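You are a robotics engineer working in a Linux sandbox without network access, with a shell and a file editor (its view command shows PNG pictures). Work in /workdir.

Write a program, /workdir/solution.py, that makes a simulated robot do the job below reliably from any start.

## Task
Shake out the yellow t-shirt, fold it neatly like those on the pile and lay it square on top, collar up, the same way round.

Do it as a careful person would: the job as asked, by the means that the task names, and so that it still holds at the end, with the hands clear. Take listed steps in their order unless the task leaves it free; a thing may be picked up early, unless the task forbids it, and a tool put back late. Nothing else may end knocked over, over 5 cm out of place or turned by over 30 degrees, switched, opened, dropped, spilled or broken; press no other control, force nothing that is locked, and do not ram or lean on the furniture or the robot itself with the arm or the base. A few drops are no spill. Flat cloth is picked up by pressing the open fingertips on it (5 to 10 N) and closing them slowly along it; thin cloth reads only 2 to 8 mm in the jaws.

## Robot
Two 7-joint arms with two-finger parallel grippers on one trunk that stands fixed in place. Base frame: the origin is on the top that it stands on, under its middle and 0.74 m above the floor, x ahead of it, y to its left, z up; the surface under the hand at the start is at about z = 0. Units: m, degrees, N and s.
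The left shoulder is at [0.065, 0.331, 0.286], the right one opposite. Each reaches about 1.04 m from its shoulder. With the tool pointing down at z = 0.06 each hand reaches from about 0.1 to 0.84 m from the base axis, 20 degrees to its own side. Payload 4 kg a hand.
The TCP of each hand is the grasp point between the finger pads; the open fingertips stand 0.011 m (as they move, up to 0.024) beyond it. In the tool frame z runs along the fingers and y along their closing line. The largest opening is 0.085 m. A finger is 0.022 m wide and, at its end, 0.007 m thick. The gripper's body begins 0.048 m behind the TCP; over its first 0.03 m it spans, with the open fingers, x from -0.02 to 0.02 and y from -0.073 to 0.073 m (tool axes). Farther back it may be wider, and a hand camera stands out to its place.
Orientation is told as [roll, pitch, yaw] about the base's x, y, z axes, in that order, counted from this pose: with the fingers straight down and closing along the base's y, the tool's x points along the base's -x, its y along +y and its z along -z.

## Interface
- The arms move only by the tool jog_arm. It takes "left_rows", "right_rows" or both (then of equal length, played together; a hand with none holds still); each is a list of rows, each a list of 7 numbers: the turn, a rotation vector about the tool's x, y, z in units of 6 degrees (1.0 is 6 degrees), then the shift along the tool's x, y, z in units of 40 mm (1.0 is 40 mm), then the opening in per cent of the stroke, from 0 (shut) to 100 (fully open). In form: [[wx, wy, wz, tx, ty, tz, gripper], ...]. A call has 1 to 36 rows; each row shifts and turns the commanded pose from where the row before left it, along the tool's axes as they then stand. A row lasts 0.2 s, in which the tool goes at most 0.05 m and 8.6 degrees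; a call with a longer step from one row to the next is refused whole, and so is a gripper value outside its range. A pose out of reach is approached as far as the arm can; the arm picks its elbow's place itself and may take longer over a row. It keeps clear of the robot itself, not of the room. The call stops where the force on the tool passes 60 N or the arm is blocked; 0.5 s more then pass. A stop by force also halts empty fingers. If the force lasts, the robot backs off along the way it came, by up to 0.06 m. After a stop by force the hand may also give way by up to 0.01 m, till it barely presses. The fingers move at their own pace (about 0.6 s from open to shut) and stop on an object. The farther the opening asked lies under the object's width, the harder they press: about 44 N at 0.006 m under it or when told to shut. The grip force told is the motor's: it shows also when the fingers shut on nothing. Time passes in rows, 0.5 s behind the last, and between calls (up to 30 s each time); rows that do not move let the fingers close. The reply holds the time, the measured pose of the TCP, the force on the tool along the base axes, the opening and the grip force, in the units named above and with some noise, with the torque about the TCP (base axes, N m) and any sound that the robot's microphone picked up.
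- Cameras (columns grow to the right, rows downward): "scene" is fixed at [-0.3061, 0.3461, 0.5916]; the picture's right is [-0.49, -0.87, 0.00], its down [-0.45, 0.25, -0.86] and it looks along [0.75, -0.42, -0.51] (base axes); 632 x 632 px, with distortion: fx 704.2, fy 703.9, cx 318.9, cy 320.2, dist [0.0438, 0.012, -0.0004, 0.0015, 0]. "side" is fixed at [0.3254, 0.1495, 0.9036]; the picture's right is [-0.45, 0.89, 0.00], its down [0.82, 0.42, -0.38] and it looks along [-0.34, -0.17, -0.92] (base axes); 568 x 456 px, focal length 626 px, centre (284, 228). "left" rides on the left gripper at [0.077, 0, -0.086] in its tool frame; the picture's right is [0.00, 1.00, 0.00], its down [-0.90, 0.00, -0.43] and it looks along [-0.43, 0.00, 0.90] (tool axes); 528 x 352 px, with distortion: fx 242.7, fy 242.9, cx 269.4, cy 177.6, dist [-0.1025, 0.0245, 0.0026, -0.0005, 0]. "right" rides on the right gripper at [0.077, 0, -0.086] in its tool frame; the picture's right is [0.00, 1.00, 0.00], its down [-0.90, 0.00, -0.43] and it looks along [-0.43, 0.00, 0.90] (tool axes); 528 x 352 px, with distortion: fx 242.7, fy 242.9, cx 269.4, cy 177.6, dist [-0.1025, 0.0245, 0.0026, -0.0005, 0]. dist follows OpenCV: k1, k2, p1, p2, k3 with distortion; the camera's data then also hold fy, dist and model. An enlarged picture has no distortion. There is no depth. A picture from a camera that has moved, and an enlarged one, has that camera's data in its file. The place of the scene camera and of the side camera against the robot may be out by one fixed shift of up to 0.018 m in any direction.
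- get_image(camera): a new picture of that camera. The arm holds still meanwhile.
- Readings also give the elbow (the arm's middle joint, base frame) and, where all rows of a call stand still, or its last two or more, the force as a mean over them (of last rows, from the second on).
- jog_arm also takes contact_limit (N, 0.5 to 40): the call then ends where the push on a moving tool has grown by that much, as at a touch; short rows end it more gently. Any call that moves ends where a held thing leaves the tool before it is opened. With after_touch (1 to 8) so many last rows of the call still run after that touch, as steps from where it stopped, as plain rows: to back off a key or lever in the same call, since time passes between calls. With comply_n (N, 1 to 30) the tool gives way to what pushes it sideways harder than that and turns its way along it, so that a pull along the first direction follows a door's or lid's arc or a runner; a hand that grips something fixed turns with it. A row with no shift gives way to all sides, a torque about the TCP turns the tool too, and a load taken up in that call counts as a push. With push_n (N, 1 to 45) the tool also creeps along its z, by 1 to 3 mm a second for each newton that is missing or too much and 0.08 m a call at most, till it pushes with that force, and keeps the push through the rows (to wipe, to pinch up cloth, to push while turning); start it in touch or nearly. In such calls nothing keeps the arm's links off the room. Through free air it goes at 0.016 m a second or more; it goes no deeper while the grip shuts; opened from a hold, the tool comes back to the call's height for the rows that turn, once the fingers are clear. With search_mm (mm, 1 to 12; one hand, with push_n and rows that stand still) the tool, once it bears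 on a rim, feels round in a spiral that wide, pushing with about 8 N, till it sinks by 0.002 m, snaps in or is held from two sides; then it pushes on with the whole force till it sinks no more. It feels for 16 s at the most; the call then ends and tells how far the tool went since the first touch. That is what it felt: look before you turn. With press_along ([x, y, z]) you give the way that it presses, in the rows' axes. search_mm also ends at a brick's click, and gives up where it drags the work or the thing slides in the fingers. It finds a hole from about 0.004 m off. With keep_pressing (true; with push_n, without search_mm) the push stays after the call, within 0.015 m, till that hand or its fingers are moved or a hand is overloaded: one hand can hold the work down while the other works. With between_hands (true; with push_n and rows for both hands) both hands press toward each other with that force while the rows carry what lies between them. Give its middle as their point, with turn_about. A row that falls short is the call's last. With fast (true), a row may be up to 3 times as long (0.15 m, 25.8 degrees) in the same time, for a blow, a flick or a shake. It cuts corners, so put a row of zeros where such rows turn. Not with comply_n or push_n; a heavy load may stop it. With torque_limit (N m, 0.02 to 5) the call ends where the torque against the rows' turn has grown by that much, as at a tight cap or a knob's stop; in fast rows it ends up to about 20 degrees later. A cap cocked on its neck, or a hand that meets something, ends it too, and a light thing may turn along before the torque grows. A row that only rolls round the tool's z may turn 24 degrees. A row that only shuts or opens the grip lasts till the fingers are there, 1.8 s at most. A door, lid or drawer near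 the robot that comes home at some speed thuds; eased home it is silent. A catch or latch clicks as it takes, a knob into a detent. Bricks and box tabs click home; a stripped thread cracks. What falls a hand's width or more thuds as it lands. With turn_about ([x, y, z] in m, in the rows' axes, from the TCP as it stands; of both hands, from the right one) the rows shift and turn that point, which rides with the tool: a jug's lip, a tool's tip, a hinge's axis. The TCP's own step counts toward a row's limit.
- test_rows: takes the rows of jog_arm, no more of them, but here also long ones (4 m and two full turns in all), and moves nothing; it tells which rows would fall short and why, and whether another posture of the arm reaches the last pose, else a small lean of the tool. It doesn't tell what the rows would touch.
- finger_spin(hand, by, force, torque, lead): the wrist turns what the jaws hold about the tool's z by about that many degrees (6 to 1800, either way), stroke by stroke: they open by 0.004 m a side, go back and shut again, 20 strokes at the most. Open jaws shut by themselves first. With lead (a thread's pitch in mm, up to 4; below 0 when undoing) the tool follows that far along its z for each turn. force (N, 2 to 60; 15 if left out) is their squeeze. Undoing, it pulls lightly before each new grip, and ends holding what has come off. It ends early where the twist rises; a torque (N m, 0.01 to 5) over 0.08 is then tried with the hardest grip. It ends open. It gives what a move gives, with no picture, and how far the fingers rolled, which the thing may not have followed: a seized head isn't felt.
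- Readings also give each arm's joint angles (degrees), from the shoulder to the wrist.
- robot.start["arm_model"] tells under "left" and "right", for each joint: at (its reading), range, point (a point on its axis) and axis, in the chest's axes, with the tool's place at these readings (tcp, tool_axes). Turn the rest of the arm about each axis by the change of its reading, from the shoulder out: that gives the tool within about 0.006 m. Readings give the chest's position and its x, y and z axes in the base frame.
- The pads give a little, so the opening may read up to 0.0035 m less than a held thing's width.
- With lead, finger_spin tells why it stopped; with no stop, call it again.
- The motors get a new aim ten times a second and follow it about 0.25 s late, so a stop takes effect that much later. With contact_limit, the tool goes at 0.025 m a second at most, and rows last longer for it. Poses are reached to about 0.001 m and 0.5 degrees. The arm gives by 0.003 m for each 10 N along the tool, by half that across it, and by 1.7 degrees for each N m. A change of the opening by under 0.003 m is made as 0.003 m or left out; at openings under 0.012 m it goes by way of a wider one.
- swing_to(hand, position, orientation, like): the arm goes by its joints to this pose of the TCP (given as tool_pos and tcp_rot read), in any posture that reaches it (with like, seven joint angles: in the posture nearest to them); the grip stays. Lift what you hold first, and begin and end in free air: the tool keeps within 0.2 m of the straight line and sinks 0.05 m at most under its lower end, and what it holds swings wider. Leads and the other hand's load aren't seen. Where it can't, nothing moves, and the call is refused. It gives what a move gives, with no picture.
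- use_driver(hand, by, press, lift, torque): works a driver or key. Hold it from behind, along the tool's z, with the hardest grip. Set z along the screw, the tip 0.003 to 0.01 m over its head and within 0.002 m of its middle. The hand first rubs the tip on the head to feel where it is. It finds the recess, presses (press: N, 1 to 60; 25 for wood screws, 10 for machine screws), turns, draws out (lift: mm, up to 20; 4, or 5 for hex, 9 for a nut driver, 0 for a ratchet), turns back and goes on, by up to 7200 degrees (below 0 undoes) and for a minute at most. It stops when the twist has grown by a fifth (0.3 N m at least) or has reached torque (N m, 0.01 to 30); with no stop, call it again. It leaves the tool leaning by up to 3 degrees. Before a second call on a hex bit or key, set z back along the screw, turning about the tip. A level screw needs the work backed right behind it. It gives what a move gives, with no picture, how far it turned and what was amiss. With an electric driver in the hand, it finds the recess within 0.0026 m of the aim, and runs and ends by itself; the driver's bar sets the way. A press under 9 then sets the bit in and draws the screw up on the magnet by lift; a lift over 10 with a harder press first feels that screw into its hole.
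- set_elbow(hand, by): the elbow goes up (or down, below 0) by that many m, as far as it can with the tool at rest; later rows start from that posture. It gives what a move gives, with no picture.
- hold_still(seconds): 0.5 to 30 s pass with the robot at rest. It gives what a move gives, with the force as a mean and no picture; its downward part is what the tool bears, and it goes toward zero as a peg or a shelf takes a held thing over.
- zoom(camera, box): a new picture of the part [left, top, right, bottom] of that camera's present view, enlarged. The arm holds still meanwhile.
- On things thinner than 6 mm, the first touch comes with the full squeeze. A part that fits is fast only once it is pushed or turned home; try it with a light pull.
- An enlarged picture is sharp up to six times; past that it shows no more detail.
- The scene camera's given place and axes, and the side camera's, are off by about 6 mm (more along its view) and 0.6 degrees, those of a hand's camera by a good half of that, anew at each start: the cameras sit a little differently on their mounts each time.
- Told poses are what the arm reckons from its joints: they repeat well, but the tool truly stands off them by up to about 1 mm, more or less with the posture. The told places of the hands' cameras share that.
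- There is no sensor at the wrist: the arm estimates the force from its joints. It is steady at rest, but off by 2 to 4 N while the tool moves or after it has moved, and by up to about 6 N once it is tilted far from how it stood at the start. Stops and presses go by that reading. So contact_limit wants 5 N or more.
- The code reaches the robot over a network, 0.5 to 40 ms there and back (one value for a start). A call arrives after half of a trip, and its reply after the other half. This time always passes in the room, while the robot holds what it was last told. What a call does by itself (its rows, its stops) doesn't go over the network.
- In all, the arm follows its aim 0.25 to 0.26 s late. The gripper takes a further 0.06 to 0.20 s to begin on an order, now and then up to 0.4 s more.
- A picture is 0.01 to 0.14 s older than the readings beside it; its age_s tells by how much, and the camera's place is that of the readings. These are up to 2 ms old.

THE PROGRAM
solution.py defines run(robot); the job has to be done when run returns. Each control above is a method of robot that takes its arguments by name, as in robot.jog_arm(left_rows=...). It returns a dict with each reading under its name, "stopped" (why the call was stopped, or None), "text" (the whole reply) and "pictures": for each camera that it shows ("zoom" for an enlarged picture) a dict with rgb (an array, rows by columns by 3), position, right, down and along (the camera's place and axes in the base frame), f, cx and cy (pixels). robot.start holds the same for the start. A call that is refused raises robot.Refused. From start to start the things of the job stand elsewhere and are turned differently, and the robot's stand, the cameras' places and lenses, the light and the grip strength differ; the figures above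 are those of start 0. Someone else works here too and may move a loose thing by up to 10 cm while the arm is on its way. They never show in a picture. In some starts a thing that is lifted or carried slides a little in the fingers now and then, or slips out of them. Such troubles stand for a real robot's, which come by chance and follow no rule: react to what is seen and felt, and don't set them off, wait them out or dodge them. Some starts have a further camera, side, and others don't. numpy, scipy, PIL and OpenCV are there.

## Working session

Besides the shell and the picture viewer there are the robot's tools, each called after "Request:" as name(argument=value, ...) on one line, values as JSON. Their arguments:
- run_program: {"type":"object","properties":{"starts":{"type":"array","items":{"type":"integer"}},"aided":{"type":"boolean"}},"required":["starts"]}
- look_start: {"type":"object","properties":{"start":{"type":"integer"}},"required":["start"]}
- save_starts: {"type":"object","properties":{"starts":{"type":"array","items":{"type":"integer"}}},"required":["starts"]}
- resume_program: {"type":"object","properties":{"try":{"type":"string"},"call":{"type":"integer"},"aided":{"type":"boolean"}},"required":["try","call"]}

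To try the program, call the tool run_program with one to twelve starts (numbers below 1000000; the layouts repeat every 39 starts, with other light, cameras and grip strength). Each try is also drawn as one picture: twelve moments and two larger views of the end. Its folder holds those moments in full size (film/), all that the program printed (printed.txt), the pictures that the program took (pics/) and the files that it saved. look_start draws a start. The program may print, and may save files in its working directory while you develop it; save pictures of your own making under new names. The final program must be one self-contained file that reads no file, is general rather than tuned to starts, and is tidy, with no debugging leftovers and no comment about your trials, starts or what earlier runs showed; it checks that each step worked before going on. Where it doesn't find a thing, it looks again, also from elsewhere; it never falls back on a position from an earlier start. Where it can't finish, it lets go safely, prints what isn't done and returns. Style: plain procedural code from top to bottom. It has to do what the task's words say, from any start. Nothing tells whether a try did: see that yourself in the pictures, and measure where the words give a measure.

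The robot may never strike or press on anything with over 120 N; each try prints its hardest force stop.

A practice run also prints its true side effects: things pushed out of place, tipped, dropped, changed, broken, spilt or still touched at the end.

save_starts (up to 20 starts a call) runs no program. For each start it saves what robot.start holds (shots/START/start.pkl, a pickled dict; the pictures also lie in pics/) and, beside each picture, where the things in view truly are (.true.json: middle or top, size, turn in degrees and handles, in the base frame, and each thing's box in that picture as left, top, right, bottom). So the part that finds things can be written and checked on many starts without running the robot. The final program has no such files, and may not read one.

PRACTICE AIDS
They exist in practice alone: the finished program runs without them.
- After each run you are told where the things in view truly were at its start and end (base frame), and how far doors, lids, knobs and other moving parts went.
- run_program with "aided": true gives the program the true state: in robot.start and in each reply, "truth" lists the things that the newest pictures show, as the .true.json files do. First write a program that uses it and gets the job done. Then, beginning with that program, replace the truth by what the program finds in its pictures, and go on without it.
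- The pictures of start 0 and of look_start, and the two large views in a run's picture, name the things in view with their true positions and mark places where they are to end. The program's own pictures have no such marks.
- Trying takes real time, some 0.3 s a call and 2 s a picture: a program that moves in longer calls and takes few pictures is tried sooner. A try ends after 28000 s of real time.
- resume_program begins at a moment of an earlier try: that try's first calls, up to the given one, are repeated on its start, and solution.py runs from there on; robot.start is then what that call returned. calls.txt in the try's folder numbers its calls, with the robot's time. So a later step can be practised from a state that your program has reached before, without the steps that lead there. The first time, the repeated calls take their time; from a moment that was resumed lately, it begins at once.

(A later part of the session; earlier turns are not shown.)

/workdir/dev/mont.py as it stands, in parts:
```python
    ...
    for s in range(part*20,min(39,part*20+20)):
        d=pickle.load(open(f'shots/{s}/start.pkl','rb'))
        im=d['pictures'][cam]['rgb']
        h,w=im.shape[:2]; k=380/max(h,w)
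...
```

View /workdir/v/m_scene0.png

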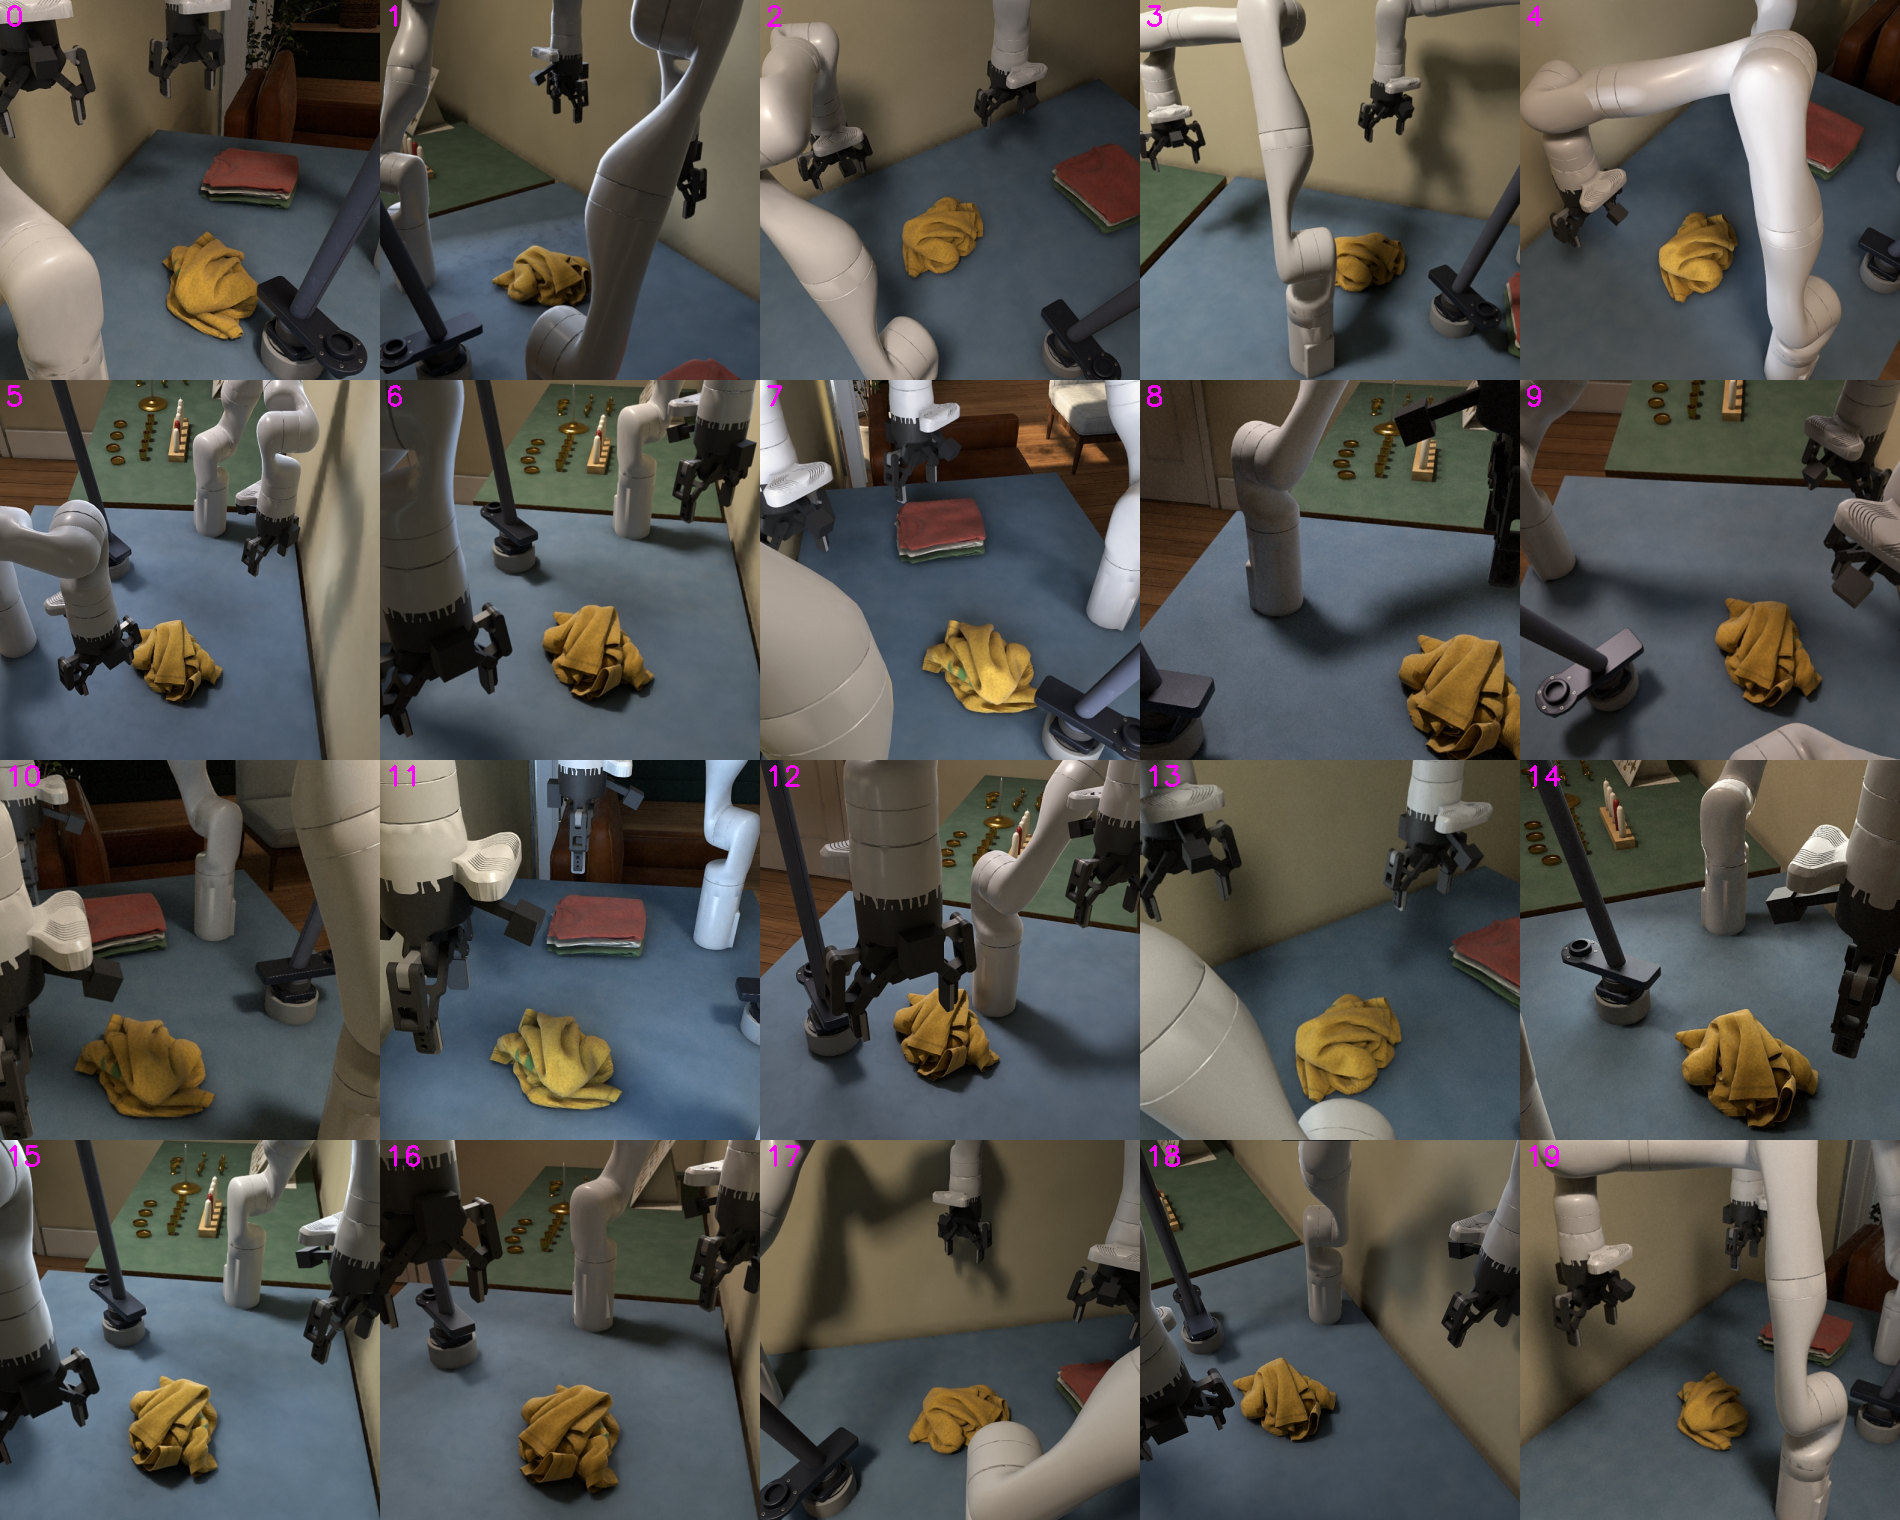

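View /workdir/v/m_scene1.png

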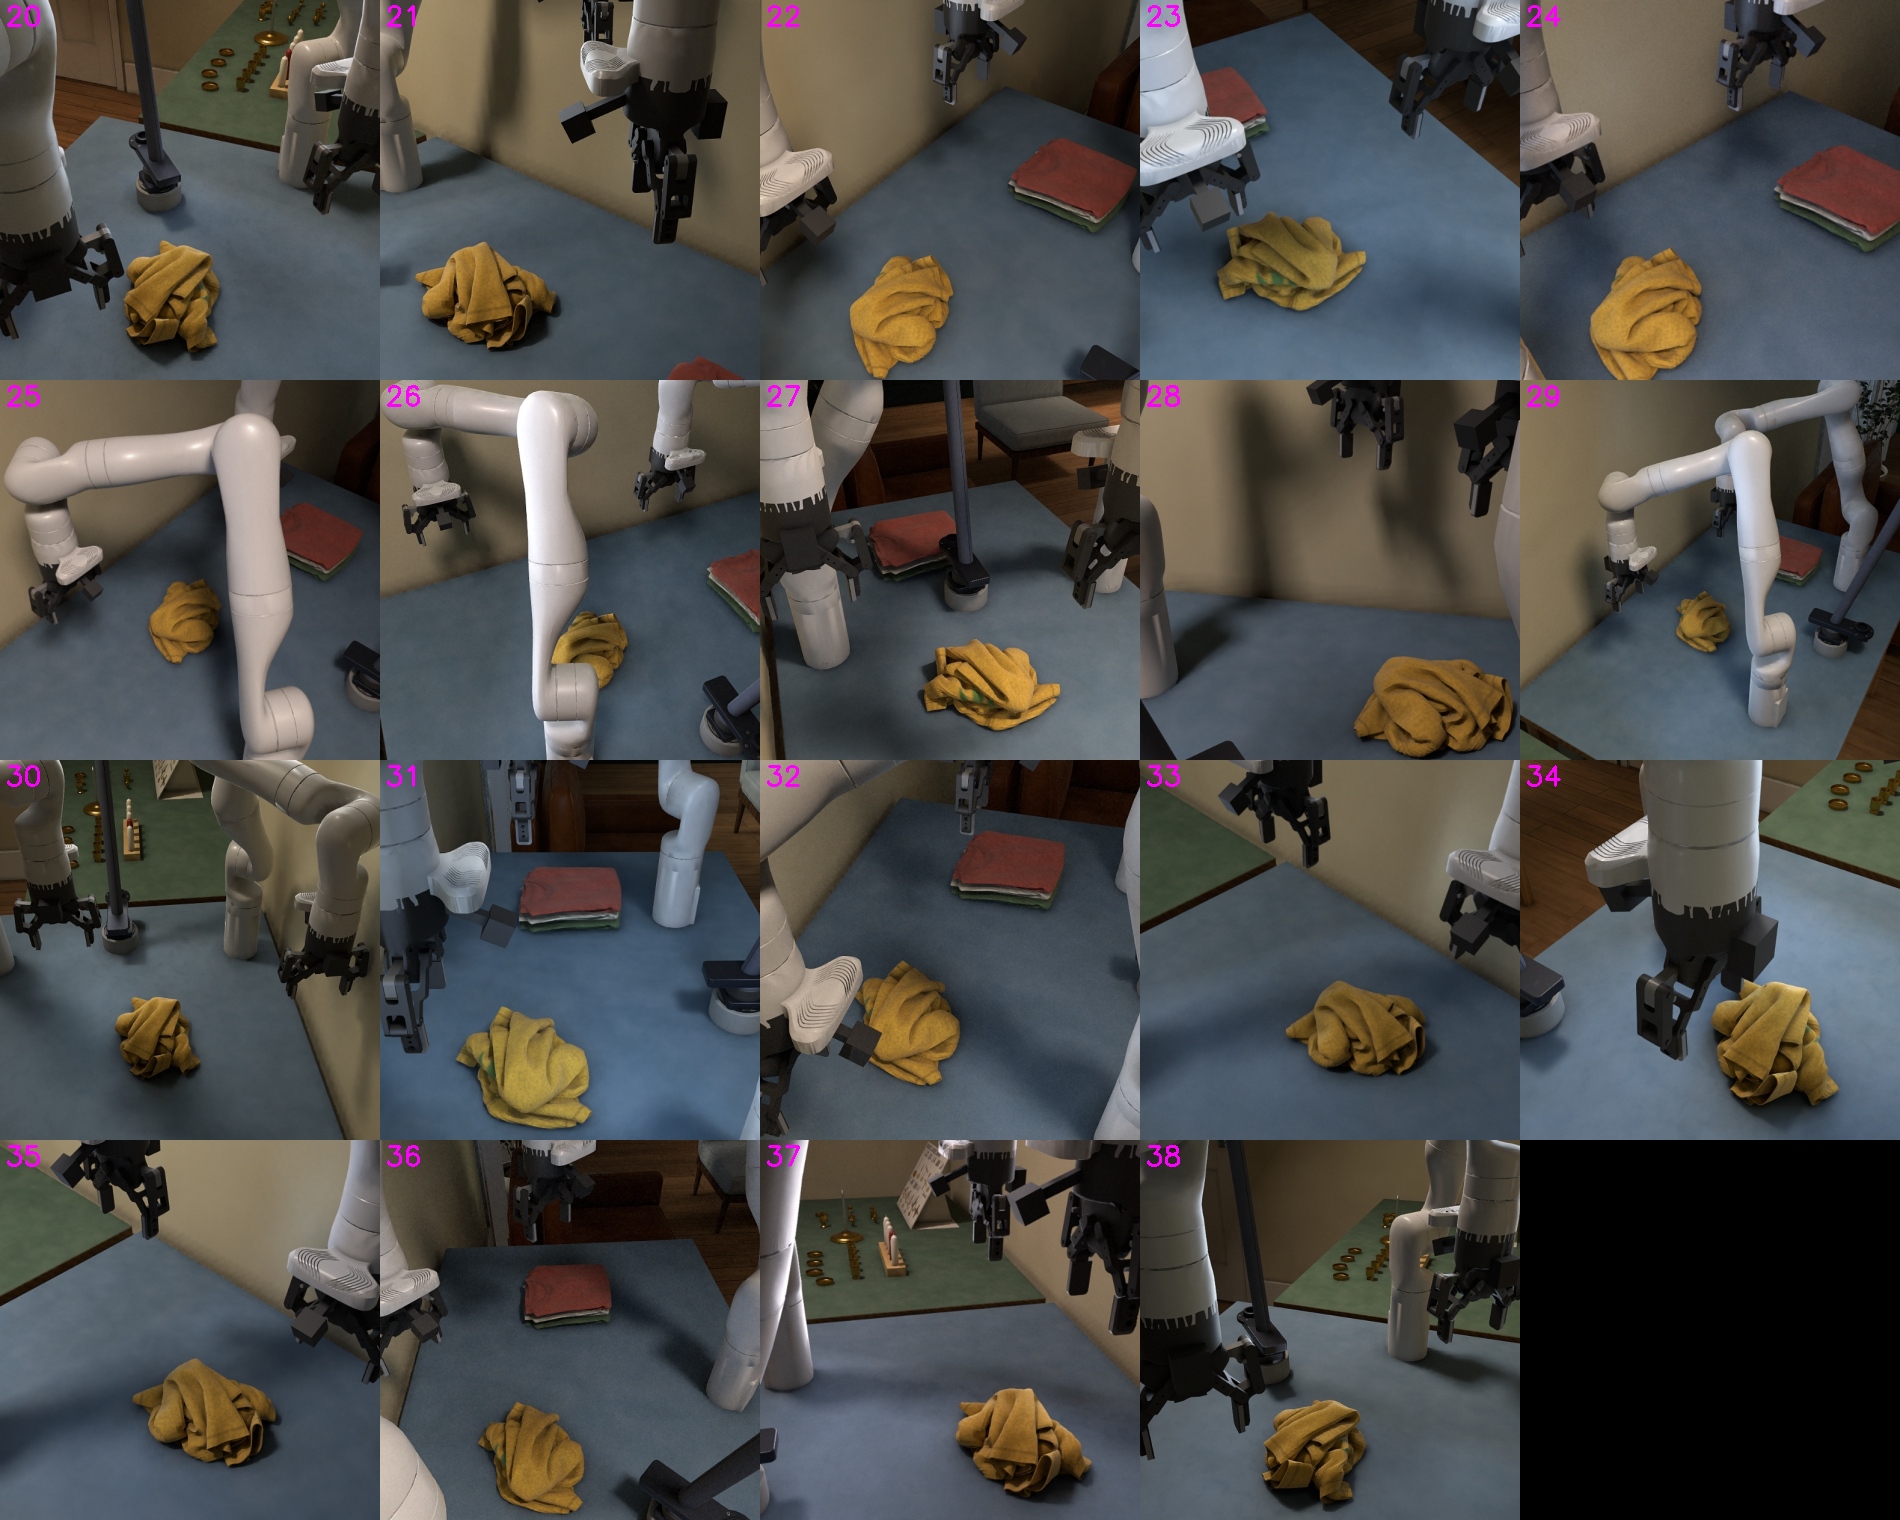

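```bash
cd /workdir && cat > dev/geo.py <<'E'
import pickle,json,numpy as np,cv2
def project(p,P):
    d=np.asarray(P,float)-np.asarray(p['position'])
    z=d@np.asarray(p['along']); zz=np.where(z>1e-3,z,1e-3)
    x=d@np.asarray(p['right'])/zz; y=d@np.asarray(p['down'])/zz
    r2=x*x+y*y
    if p.get('dist') is not None:
        k1,k2,p1,p2,k3=p['dist']
        g=1+k1*r2+k2*r2*r2+k3*r2**3
        x,y=x*g+2*p1*x*y+p2*(r2+2*x*x), y*g+p1*(r2+2*y*y)+2*p2*x*y
    u=p['f']*x+p['cx']; v=p.get('fy',p['f'])*y+p['cy']
    bad=(z<1e-3)|(r2>2.6)
    return np.where(bad,-1e4,u),np.where(bad,-1e4,v)
def ortho(p,x0,x1,y0,y1,res,z=0.0):
    xs=np.arange(x1,x0,-res); ys=np.arange(y1,y0,-res)
    X,Y=np.meshgrid(xs,ys,indexing='ij')
    u,v=project(p,np.dstack([X,Y,np.full_like(X,z)]))
    im=cv2.remap(p['rgb'],u.astype(np.float32),v.astype(np.float32),cv2.INTER_LINEAR)
    h,w=p['rgb'].shape[:2]
    return im,(u>=0)&(v>=0)&(u<=w-1)&(v<=h-1)
def loadpic(path):
    p=json.load(open(path[:-4]+'.json')); p['rgb']=cv2.imread(path)[:,:,::-1].copy(); return p
E
cat > dev/o1.py <<'E'
import sys; sys.path.insert(0,'dev')
from geo import *
ims=[]
for s in [0,1,3,4,5,9,12,18,23,27,28,30]:
    d=pickle.load(open(f'shots/{s}/start.pkl','rb'))
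    res=0.005
    acc=None
    for c in ['scene','side','left','right']:
        im,ok=ortho(d['pictures'][c],-0.9,1.1,-1.1,1.1,res)
        if acc is None: acc=np.zeros_like(im)
        blue=(im[...,2].astype(int)>im[...,0].astype(int)+5)
        accblue=(acc[...,2].astype(int)>acc[...,0].astype(int)+5)
        m=ok&(blue|~accblue)
        acc[m]=im[m]
    acc=np.clip(acc*1.6,0,255).astype(np.uint8)
    for P in [(0,0),(0.06,0.33),(0.06,-0.33)]:
        cv2.circle(acc,(int((1.1-P[1])/res),int((1.1-P[0])/res)),10,(255,0,255),2)
    cv2.putText(acc,str(s),(5,25),0,0.9,(255,0,255),2)
    ims.append(acc)
M=np.vstack([np.hstack(ims[i:i+4]) for i in range(0,len(ims),4)])
cv2.imwrite('v/o1.png',M[:,:,::-1])
E
python3 dev/o1.py
```

```text
(no output)
```

View /workdir/v/o1.png

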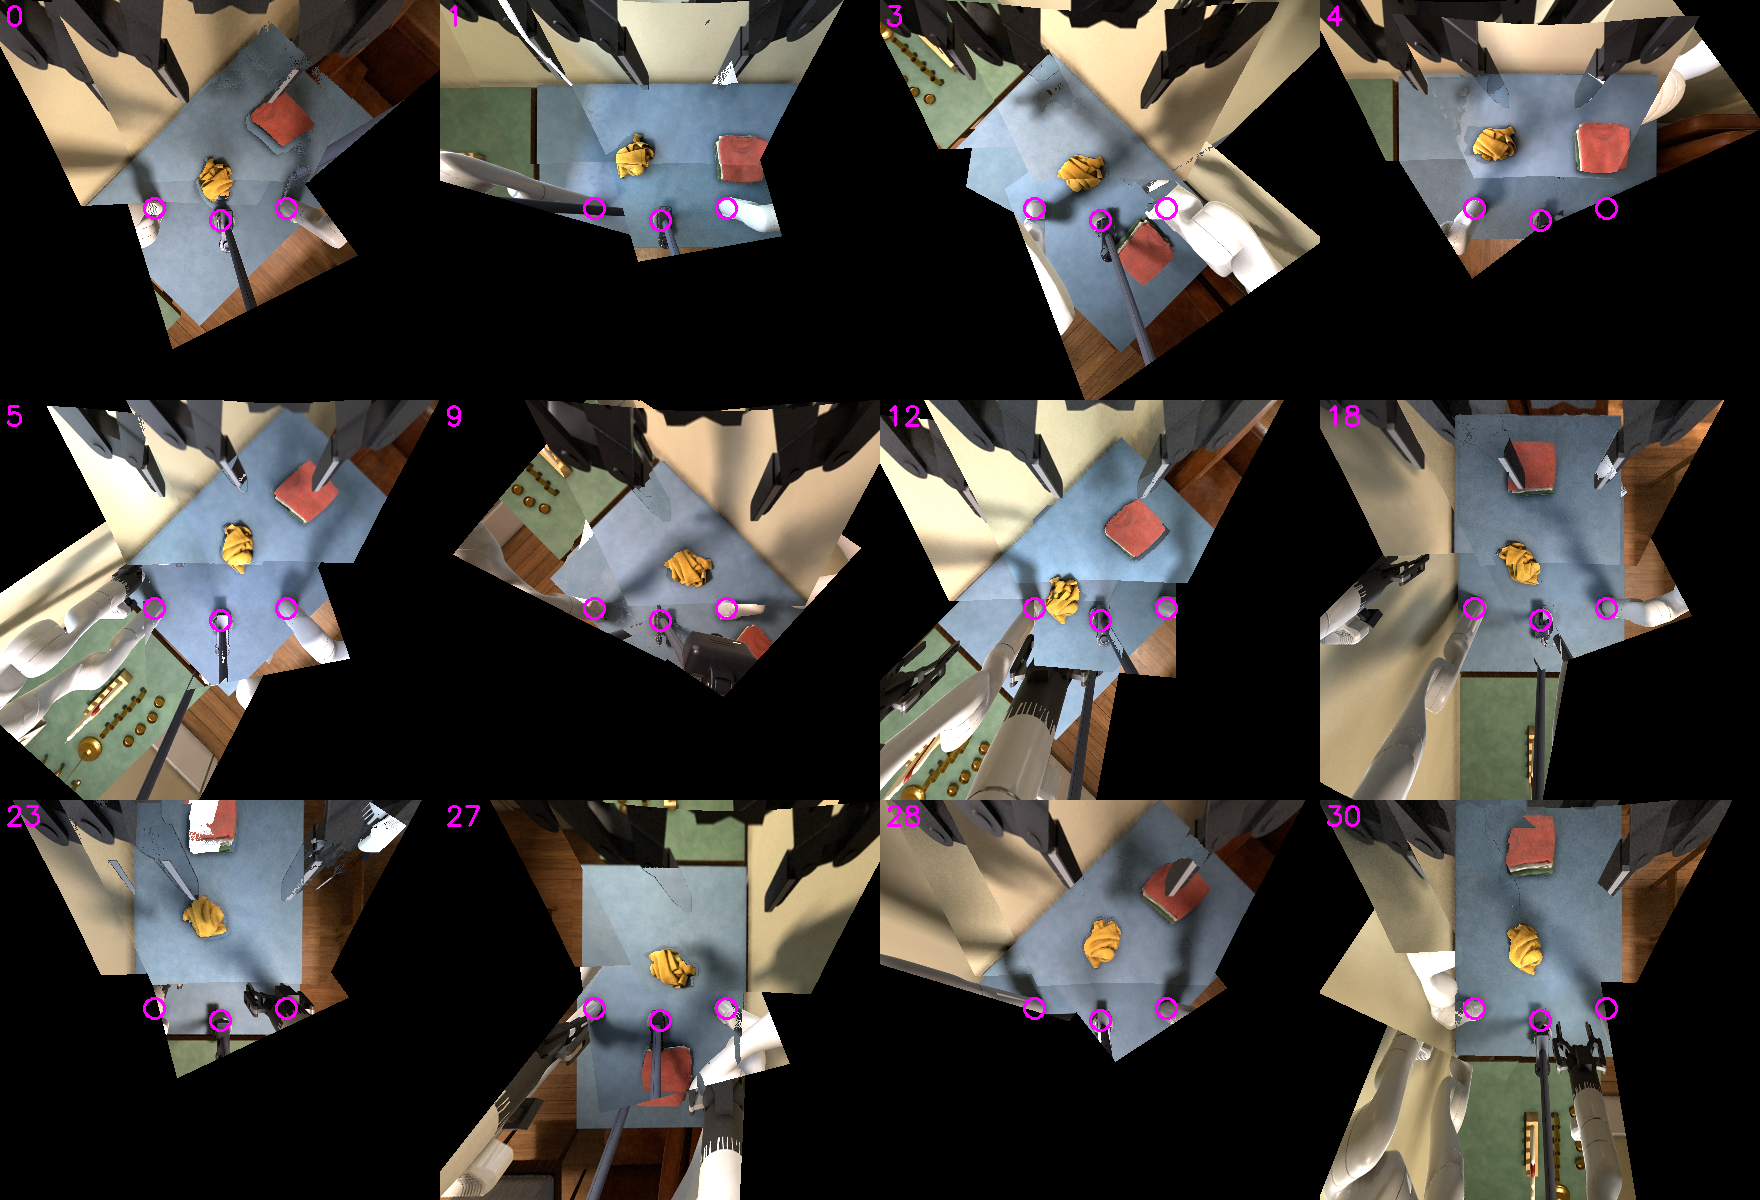

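```bash
cd /workdir && cat > dev/base.py <<'E'
import time, json, pickle
import numpy as np, cv2
from scipy.spatial.transform import Rotation as Rot
R0=np.diag([-1.,1.,-1.])
S={}
def rot(roll=0,pitch=0,yaw=0): return Rot.from_euler('xyz',[roll,pitch,yaw],degrees=True).as_matrix()@R0
def note(r):
    if 'left_tool_pos' in r: S['r']=r
    return r
def pose(h):
    r=S['r']; return np.array(r[h+'_tool_pos'],float),rot(*r[h+'_tcp_rot'])
def rows_for(p,R,pts,grip):
    rows=[]
    for q,Q in pts:
        w=Rot.from_matrix(R.T@Q).as_rotvec(degrees=True)/6
        t=R.T@(q-p)/0.04
        rows.append([*map(float,w),*map(float,t),float(grip)]); p,R=q,Q
    return rows
def nsteps(p,R,q,Q,step,turn):
    return int(np.ceil(max(np.linalg.norm(q-p)/step,np.degrees(Rot.from_matrix(R.T@Q).magnitude())/turn,1)))
def line(p,R,q,Q,n):
    w=Rot.from_matrix(R.T@Q).as_rotvec()
    return [(p+(q-p)*k/n,R@Rot.from_rotvec(w*k/n).as_matrix()) for k in range(1,n+1)]
G={'left':100,'right':100}
def move(step=0.045,turn=8,kw={},**goals):
    g={}
    for h,v in goals.items():
        p,R=pose(h); q=p if v[0] is None else np.array(v[0],float); Q=R if v[1] is None else v[1]
        g[h]=(p,R,q,Q)
    n=max(nsteps(*v,step,turn) for v in g.values())
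    rows={h:rows_for(v[0],v[1],line(*v,n),G[h]) for h,v in g.items()}
    for i in range(0,n,36):
        r=note(S['robot'].jog_arm(**{h+'_rows':x[i:i+36] for h,x in rows.items()},**kw))
        if r['stopped']: print('stopped',r['stopped']); break
    return r
def grip(h,v,n=1,**kw):
    G[h]=v
    return note(S['robot'].jog_arm(**{h+'_rows':[[0,0,0,0,0,0,v]]*n},**kw))
def show(tag=''):
    r=S['r']
    print(tag,'t',r['t'],'wall %.0f'%(time.time()-S['t0']))
    for h in('left','right'): print('   ',h,r[h+'_tool_pos'],r[h+'_tcp_rot'],'F',r[h+'_wrist_force'],'w',r[h+'_grip_width'],r[h+'_grip_force'],'q',r[h+'_joint angles'])
    for t in r.get('truth',[]) or []:
        if 'yellow' in t['name']: print('   ',t)
def pic(cam):
    r=S['robot'].get_image(camera=cam); note(r); return r['pictures'][cam]
def init(robot):
    S['robot']=robot; S['t0']=time.time(); note(robot.start)
    for h in G: G[h]=100 if robot.start[h+'_grip_width']>0.08 else 0 if robot.start[h+'_grip_width']<0.03 else robot.start[h+'_grip_width']/0.085*100
E
cat > dev/e1.py <<'E'
def run(robot):
    init(robot); show('start')
    print(robot.start.keys(), type(robot.start.get('truth')))
    r=move(right=([0.35,-0.37,0.25],rot(0,25,0)),left=([0.45,0.078,0.30],rot(0,25,0))); show('look'); print(r['text'], r.keys(), r.get('pictures',{}).keys())
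    pic('right'); show('pic'); 
    r=robot.zoom(camera='right',box=[132,88,396,264]); print(r['text']); print({k:(v.shape if k=='rgb' else v) for k,v in r['pictures']['zoom'].items()})
    pic('left')
    r=robot.zoom(camera='left',box=[176,110,352,228]);show('zoom')
    print(robot.test_rows(left_rows=[[0,0,0,-20,0,0,100]])['text'])
    move(left=([0.389,0.078,0.15],rot()))
    move(left=([0.389,0.078,0.05],rot()),step=0.02); show('down')
    grip('left',0); show('shut')
    move(left=([0.389,0.078,0.65],rot())); show('up')
    pic('scene'); pic('side')
    move(right=([0.35,-0.30,0.35],rot(90,0,0)@Rot.from_euler('z',0,degrees=True).as_matrix())); show('side look')
    pic('right'); show()
E
cat dev/base.py dev/e1.py > solution.py
```

```text
(no output)
```

Request:
run_program(starts=[2], aided=true)

```text
start 2: the program ran to its end; ended at 14 s after 14 calls; force stops 0; side effects: wash tee is still touched; picture: runs/004_start2/film.png
truly, at the start (base frame, m): yellow t-shirt middle [0.389, 0.078, 0.03], its own corners (two of the hem, then the upper outer ends) [[0.317, 0.113, 0.002], [0.373, 0.052, 0.005], [0.361, -0.004, 0.001], [0.352, 0.176, 0.001]], the middle of its top edge [0.482, 0.034, 0.009], 18% lying open; folded red t-shirt middle [0.297, -0.37, 0.052], turned -90.0 degrees; folded cream t-shirt middle [0.308, -0.371, 0.031], turned -89.0 degrees; folded green t-shirt middle [0.299, -0.368, 0.01], turned -91.0 degrees
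truly, at the end (base frame, m): yellow t-shirt middle [0.392, 0.076, 0.431], its own corners (two of the hem, then the upper outer ends) [[0.312, 0.065, 0.37], [0.357, 0.05, 0.417], [0.424, 0.0, 0.354], [0.377, 0.109, 0.26]], the middle of its top edge [0.468, 0.062, 0.339], 12% lying open; folded red t-shirt middle [0.297, -0.37, 0.052], turned -90.0 degrees; folded cream t-shirt middle [0.308, -0.371, 0.031], turned -89.0 degrees; folded green t-shirt middle [0.299, -0.368, 0.01], turned -91.0 degrees
 wall 54
    left [0.3898, 0.0785, 0.0502] [0.3, -0.3, 0.1] F [0.3, 0.4, 0.9] w 0.0141 38.1 q [5.0, 48.3, -50.4, 110.6, 52.0, 47.5, 95.2]
    right [0.3501, -0.3701, 0.2502] [-0.1, 25.0, 0.0] F [1.8, 0.2, 0.6] w 0.0851 0.0 q [-27.5, 23.6, -31.0, 97.3, 10.4, 87.7, 173.4]
    {'name': 'yellow t-shirt', 'centre': [0.389, 0.08, 0.022], 'corners': [[0.365, -0.024, 0.004], [0.492, 0.012, 0.006], [0.412, 0.175, 0.008], [0.321, 0.19, 0.015]], 'top_z': 0.069, 'own_corners': [[0.317, 0.115, 0.002], [0.369, 0.053, 0.003], [0.36, -0.003, 0.001], [0.356, 0.176, 0.001]], 'lies_open': 0.17, 'neck': [0.483, 0.028, 0.011]}
up t 11.3 wall 104
    left [0.3896, 0.0782, 0.5149] [-0.1, -0.2, -0.1] F [-0.6, -0.3, -2.2] w 0.0136 37.0 q [17.9, 21.7, -39.3, 44.6, 15.4, 117.2, 132.2]
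    right [0.3501, -0.37, 0.2502] [-0.1, 25.0, 0.0] F [1.8, 0.2, 0.5] w 0.0851 0.1 q [-27.5, 23.6, -31.0, 97.3, 10.4, 87.7, 173.4]
    {'name': 'yellow t-shirt', 'centre': [0.392, 0.076, 0.43], 'corners': [[0.298, 0.037, 0.41], [0.471, 0.021, 0.369], [0.463, 0.128, 0.337], [0.301, 0.122, 0.426]], 'top_z': 0.534, 'own_corners': [[0.313, 0.063, 0.369], [0.358, 0.049, 0.416], [0.425, 0.001, 0.353], [0.379, 0.11, 0.259]], 'lies_open': 0.12, 'neck': [0.469, 0.061, 0.339]}
side look t 14.3 wall 139
    left [0.3895, 0.0784, 0.5157] [-0.1, -0.2, -0.1] F [-2.0, -0.4, -1.7] w 0.0136 37.0 q [17.8, 21.7, -39.4, 44.4, 15.5, 117.4, 132.2]
    right [0.3501, -0.3, 0.3509] [90.0, -0.2, 0.1] F [0.9, -1.3, -0.3] w 0.0851 0.1 q [-86.8, 86.2, -96.4, 112.9, -3.8, 63.7, 175.3]
    {'name': 'yellow t-shirt', 'centre': [0.392, 0.076, 0.431], 'corners': [[0.43, -0.012, 0.363], [0.462, 0.127, 0.338], [0.308, 0.129, 0.433], [0.296, 0.039, 0.414]], 'top_z': 0.534, 'own_corners': [[0.312, 0.065, 0.37], [0.357, 0.05, 0.417], [0.424, 0.0, 0.354], [0.377, 0.109, 0.26]], 'lies_open': 0.12, 'neck': [0.468, 0.062, 0.339]}
 t 14.3 wall 141
    left [0.3895, 0.0784, 0.5157] [-0.1, -0.2, -0.1] F [-2.0, -0.4, -1.7] w 0.0136 37.0 q [17.8, 21.7, -39.4, 44.4, 15.5, 117.4, 132.2]
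    right [0.3501, -0.3, 0.3509] [90.0, -0.2, 0.1] F [0.9, -1.3, -0.3] w 0.0851 0.1 q [-86.8, 86.2, -96.4, 112.9, -3.8, 63.7, 175.3]
    {'name': 'yellow t-shirt', 'centre': [0.392, 0.076, 0.431], 'corners': [[0.43, -0.012, 0.363], [0.462, 0.127, 0.338], [0.308, 0.129, 0.433], [0.296, 0.039, 0.414]], 'top_z': 0.534, 'own_corners': [[0.312, 0.065, 0.37], [0.357, 0.05, 0.417], [0.424, 0.0, 0.354], [0.377, 0.109, 0.26]], 'lies_open': 0.12, 'neck': [0.468, 0.062, 0.339]}
```

```bash
cd /workdir; ls runs/* runs/*/*
```

```text
runs/004_start2/calls.txt
runs/004_start2/film.png
runs/004_start2/printed.txt
runs/004_start2/solution.py

runs/002_start1:
pics

runs/002_start1/pics:
000_left.json
000_left.png
000_right.json
000_right.png
000_scene.json
000_scene.png
000_side.json
000_side.png

runs/004_start2:
calls.txt
film
film.png
pics
printed.txt
solution.py

runs/004_start2/film:
00_0s.png
01_0s.png
02_8s.png
03_8s.png
04_8s.png
05_8s.png
06_11s.png
07_11s.png
08_11s.png
09_11s.png
10_14s.png
11_14s.png

runs/004_start2/pics:
000_left.json
000_left.png
000_right.json
000_right.png
000_scene.json
000_scene.png
000_side.json
000_side.png
002_right.json
002_right.png
003_zoom.json
003_zoom.png
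004_left.json
004_left.png
005_zoom.json
005_zoom.png
012_scene.json
012_scene.png
013_side.json
013_side.png
015_right.json
015_right.png
```

```bash
cd /workdir; cut -c1-260 runs/004_start2/printed.txt | grep -v "'name'" | head -70; cat runs/004_start2/calls.txt | cut -c1-200
```

```text
start t 0.0 wall 0
    left [0.474, 0.2657, 0.2632] [0.0, 0.0, 0.0] F [0.0, 0.0, 0.0] w 0.0851 0.1 q [-22.8, 23.5, -45.0, 92.8, 17.3, 70.9, 154.4]
    right [0.4435, -0.1207, 0.2751] [0.1, -0.1, -0.1] F [0.0, 0.0, 0.0] w 0.0851 0.1 q [4.2, 23.0, -35.3, 88.2, 13.7, 73.0, 138.6]
dict_keys(['stopped', 'text', 't', 'left_tool_pos', 'left_tcp_rot', 'left_wrist_force', 'left_torque', 'left_grip_width', 'left_grip_force', 'left_joint angles', 'left_elbow', 'right_tool_pos', 'right_tcp_rot', 'right_wrist_force', 'right_torque', 'right_grip_
look t 1.8 wall 2
    left [0.4492, 0.0782, 0.3] [0.0, 24.8, 0.2] F [1.4, 0.8, 0.0] w 0.0851 0.0 q [8.1, 44.8, -43.0, 56.0, 11.5, 106.3, 135.0]
    right [0.3502, -0.3711, 0.2503] [0.1, 24.8, 0.2] F [1.8, 0.3, 0.8] w 0.0851 0.0 q [-27.9, 23.4, -31.0, 97.3, 10.3, 87.6, 173.8]
t: 1.8
left_tool_pos: [0.4492, 0.0782, 0.3]
left_tcp_rot: [0.0, 24.8, 0.2]
left_wrist_force: [1.4, 0.8, 0.0]
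left_torque: [-0.1, 0.37, 0.14]
left_grip_width: 0.0851
left_grip_force: 0.0
left_joint angles: [8.1, 44.8, -43.0, 56.0, 11.5, 106.3, 135.0]
left_elbow: [0.3521, 0.2949, 0.587]
right_tool_pos: [0.3502, -0.3711, 0.2503]
right_tcp_rot: [0.1, 24.8, 0.2]
right_wrist_force: [1.8, 0.3, 0.8]
right_torque: [-0.12, 0.23, -0.04]
right_grip_width: 0.0851
right_grip_force: 0.0
right_joint angles: [-27.9, 23.4, -31.0, 97.3, 10.3, 87.6, 173.8]
right_elbow: [0.2018, -0.412, 0.6729]
left joints allow a turn about the tool's z of: [60.0, -350.0]
right joints allow a turn about the tool's z of: [360.0, -60.0]
chest position: [0.0, -0.0, 0.2857]
chest axes: [[1.0, -0.0001, 0.0], [0.0001, 1.0, 0.0], [0.0, 0.0, 1.0]] dict_keys(['stopped', 'text', 't', 'left_tool_pos', 'left_tcp_rot', 'left_wrist_force', 'left_torque', 'left_grip_width', 'left_grip_force', 'left_joint angles', 'left_elbow', 'right_tool_p
pic t 1.8 wall 3
    left [0.4492, 0.0782, 0.3] [0.0, 24.8, 0.2] F [1.4, 0.8, 0.0] w 0.0851 0.0 q [8.1, 44.8, -43.0, 56.0, 11.5, 106.3, 135.0]
    right [0.3502, -0.3711, 0.2503] [0.1, 24.8, 0.2] F [1.8, 0.3, 0.8] w 0.0851 0.0 q [-27.9, 23.4, -31.0, 97.3, 10.3, 87.6, 173.8]
1.91 times; it has an f, cx and cy of its own
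{'position': array([ 0.3158, -0.371 ,  0.3605]), 'right': array([-1.6e-03,  1.0e+00,  7.0e-04]), 'down': array([0.9999, 0.0016, 0.0101]), 'along': array([ 1.010e-02,  7.000e-04, -9.999e-01]), 'f': 463.4, 'cx': 275.0, 'cy': 181.3, 'age_s': 0.033, 'rgb': (354, 5
zoom t 1.8 wall 4
    left [0.4492, 0.0782, 0.3] [0.0, 24.8, 0.2] F [1.4, 0.8, 0.0] w 0.0851 0.0 q [8.1, 44.8, -43.0, 56.0, 11.5, 106.3, 135.0]
    right [0.3502, -0.3711, 0.2503] [0.1, 24.8, 0.2] F [1.8, 0.3, 0.8] w 0.0851 0.0 q [-27.9, 23.4, -31.0, 97.3, 10.3, 87.6, 173.8]
left hand would fall short: row 1 (row 1: joint 6 at its end (1 is at the shoulder); short by 0.681 m and 0.0 degrees; no clear posture reaches the last pose from here)
down t 5.0 wall 14
    left [0.3894, 0.0787, 0.0494] [0.1, 0.0, -0.1] F [-1.1, -0.2, -0.5] w 0.0851 0.6 q [4.8, 48.5, -50.6, 110.6, 52.0, 47.5, 95.6]
    right [0.3501, -0.3701, 0.2503] [-0.1, 25.0, 0.0] F [1.8, 0.1, 0.5] w 0.0851 0.1 q [-27.5, 23.6, -31.0, 97.3, 10.4, 87.7, 173.4]
shut t 7.8 wall 54
    left [0.3898, 0.0785, 0.0502] [0.3, -0.3, 0.1] F [0.3, 0.4, 0.9] w 0.0141 38.1 q [5.0, 48.3, -50.4, 110.6, 52.0, 47.5, 95.2]
    right [0.3501, -0.3701, 0.2502] [-0.1, 25.0, 0.0] F [1.8, 0.2, 0.6] w 0.0851 0.0 q [-27.5, 23.6, -31.0, 97.3, 10.4, 87.7, 173.4]
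up t 11.3 wall 104
    left [0.3896, 0.0782, 0.5149] [-0.1, -0.2, -0.1] F [-0.6, -0.3, -2.2] w 0.0136 37.0 q [17.9, 21.7, -39.3, 44.6, 15.4, 117.2, 132.2]
    right [0.3501, -0.37, 0.2502] [-0.1, 25.0, 0.0] F [1.8, 0.2, 0.5] w 0.0851 0.1 q [-27.5, 23.6, -31.0, 97.3, 10.4, 87.7, 173.4]
side look t 14.3 wall 139
    left [0.3895, 0.0784, 0.5157] [-0.1, -0.2, -0.1] F [-2.0, -0.4, -1.7] w 0.0136 37.0 q [17.8, 21.7, -39.4, 44.4, 15.5, 117.4, 132.2]
    right [0.3501, -0.3, 0.3509] [90.0, -0.2, 0.1] F [0.9, -1.3, -0.3] w 0.0851 0.1 q [-86.8, 86.2, -96.4, 112.9, -3.8, 63.7, 175.3]
 t 14.3 wall 141
    left [0.3895, 0.0784, 0.5157] [-0.1, -0.2, -0.1] F [-2.0, -0.4, -1.7] w 0.0136 37.0 q [17.8, 21.7, -39.4, 44.4, 15.5, 117.4, 132.2]
    right [0.3501, -0.3, 0.3509] [90.0, -0.2, 0.1] F [0.9, -1.3, -0.3] w 0.0851 0.1 q [-86.8, 86.2, -96.4, 112.9, -3.8, 63.7, 175.3]
1 1.8 s jog_arm
2 1.8 s get_image
3 1.8 s zoom
4 1.8 s get_image
5 1.8 s zoom
6 1.8 s test_rows
7 3.2 s jog_arm
8 5.0 s jog_arm
9 7.8 s jog_arm
10 11.3 s jog_arm
11 11.3 s get_image
12 11.4 s get_image
13 14.3 s jog_arm
14 14.4 s get_image
```

View /workdir/runs/004_start2/film.png

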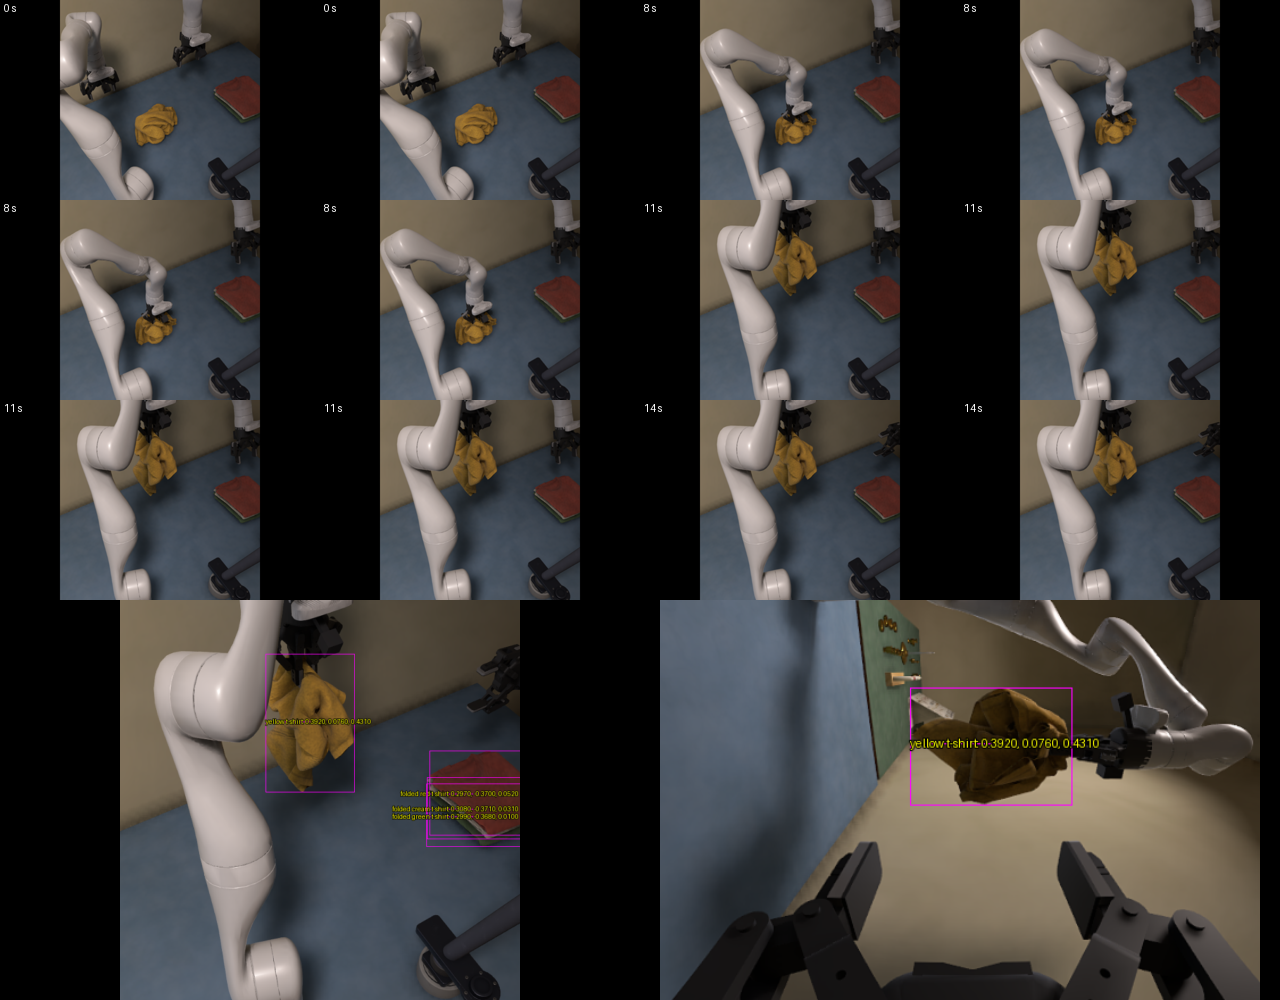

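View /workdir/runs/004_start2/pics/003_zoom.png

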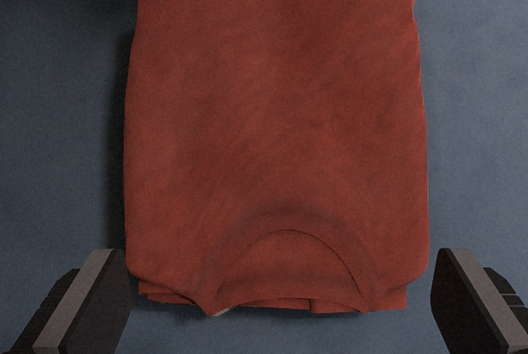

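View /workdir/runs/004_start2/pics/015_right.png

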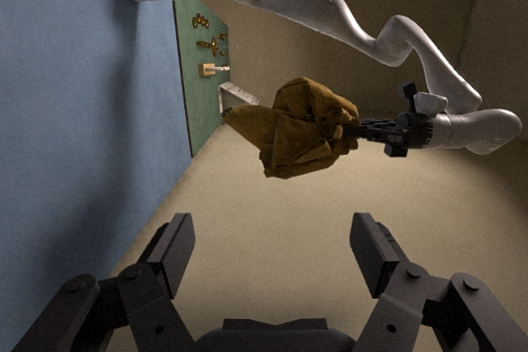

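```bash
which gcc g++ cc clang tcc rustc go node as ld; python3 -c "
import pkgutil; print(sorted(m.name for m in pkgutil.iter_modules() if not m.name.startswith('_') and 'site-packages' in str(getattr(m.module_finder,'path',''))))"; lscpu | head -20; cd /workdir; python3 -c "
import pickle,numpy as np
for s in [0,2]:
    d=pickle.load(open(f'shots/{s}/start.pkl','rb'))
    print([(c,p['rgb'].shape,p['f']) for c,p in d['pictures'].items()])
"
```

```text
['OpenGL', 'PIL', 'absl', 'etils', 'fsspec', 'glfw', 'importlib_resources', 'mujoco', 'numpy', 'scipy', 'typing_extensions', 'zipp']
[('scene', (632, 632, 3), 704.2), ('right', (352, 528, 3), 242.7), ('left', (352, 528, 3), 242.7), ('side', (456, 568, 3), 626.4)]
[('scene', (632, 632, 3), 844.5), ('right', (352, 528, 3), 242.7), ('left', (352, 528, 3), 242.7), ('side', (456, 568, 3), 611.7)]which: no gcc in (/usr/local/sbin:/usr/local/bin:/usr/sbin:/usr/bin:/sbin:/bin)
which: no g++ in (/usr/local/sbin:/usr/local/bin:/usr/sbin:/usr/bin:/sbin:/bin)
which: no cc in (/usr/local/sbin:/usr/local/bin:/usr/sbin:/usr/bin:/sbin:/bin)
which: no clang in (/usr/local/sbin:/usr/local/bin:/usr/sbin:/usr/bin:/sbin:/bin)
which: no tcc in (/usr/local/sbin:/usr/local/bin:/usr/sbin:/usr/bin:/sbin:/bin)
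which: no rustc in (/usr/local/sbin:/usr/local/bin:/usr/sbin:/usr/bin:/sbin:/bin)
which: no go in (/usr/local/sbin:/usr/local/bin:/usr/sbin:/usr/bin:/sbin:/bin)
which: no node in (/usr/local/sbin:/usr/local/bin:/usr/sbin:/usr/bin:/sbin:/bin)
which: no as in (/usr/local/sbin:/usr/local/bin:/usr/sbin:/usr/bin:/sbin:/bin)
which: no ld in (/usr/local/sbin:/usr/local/bin:/usr/sbin:/usr/bin:/sbin:/bin)
bash: lscpu: command not found
```

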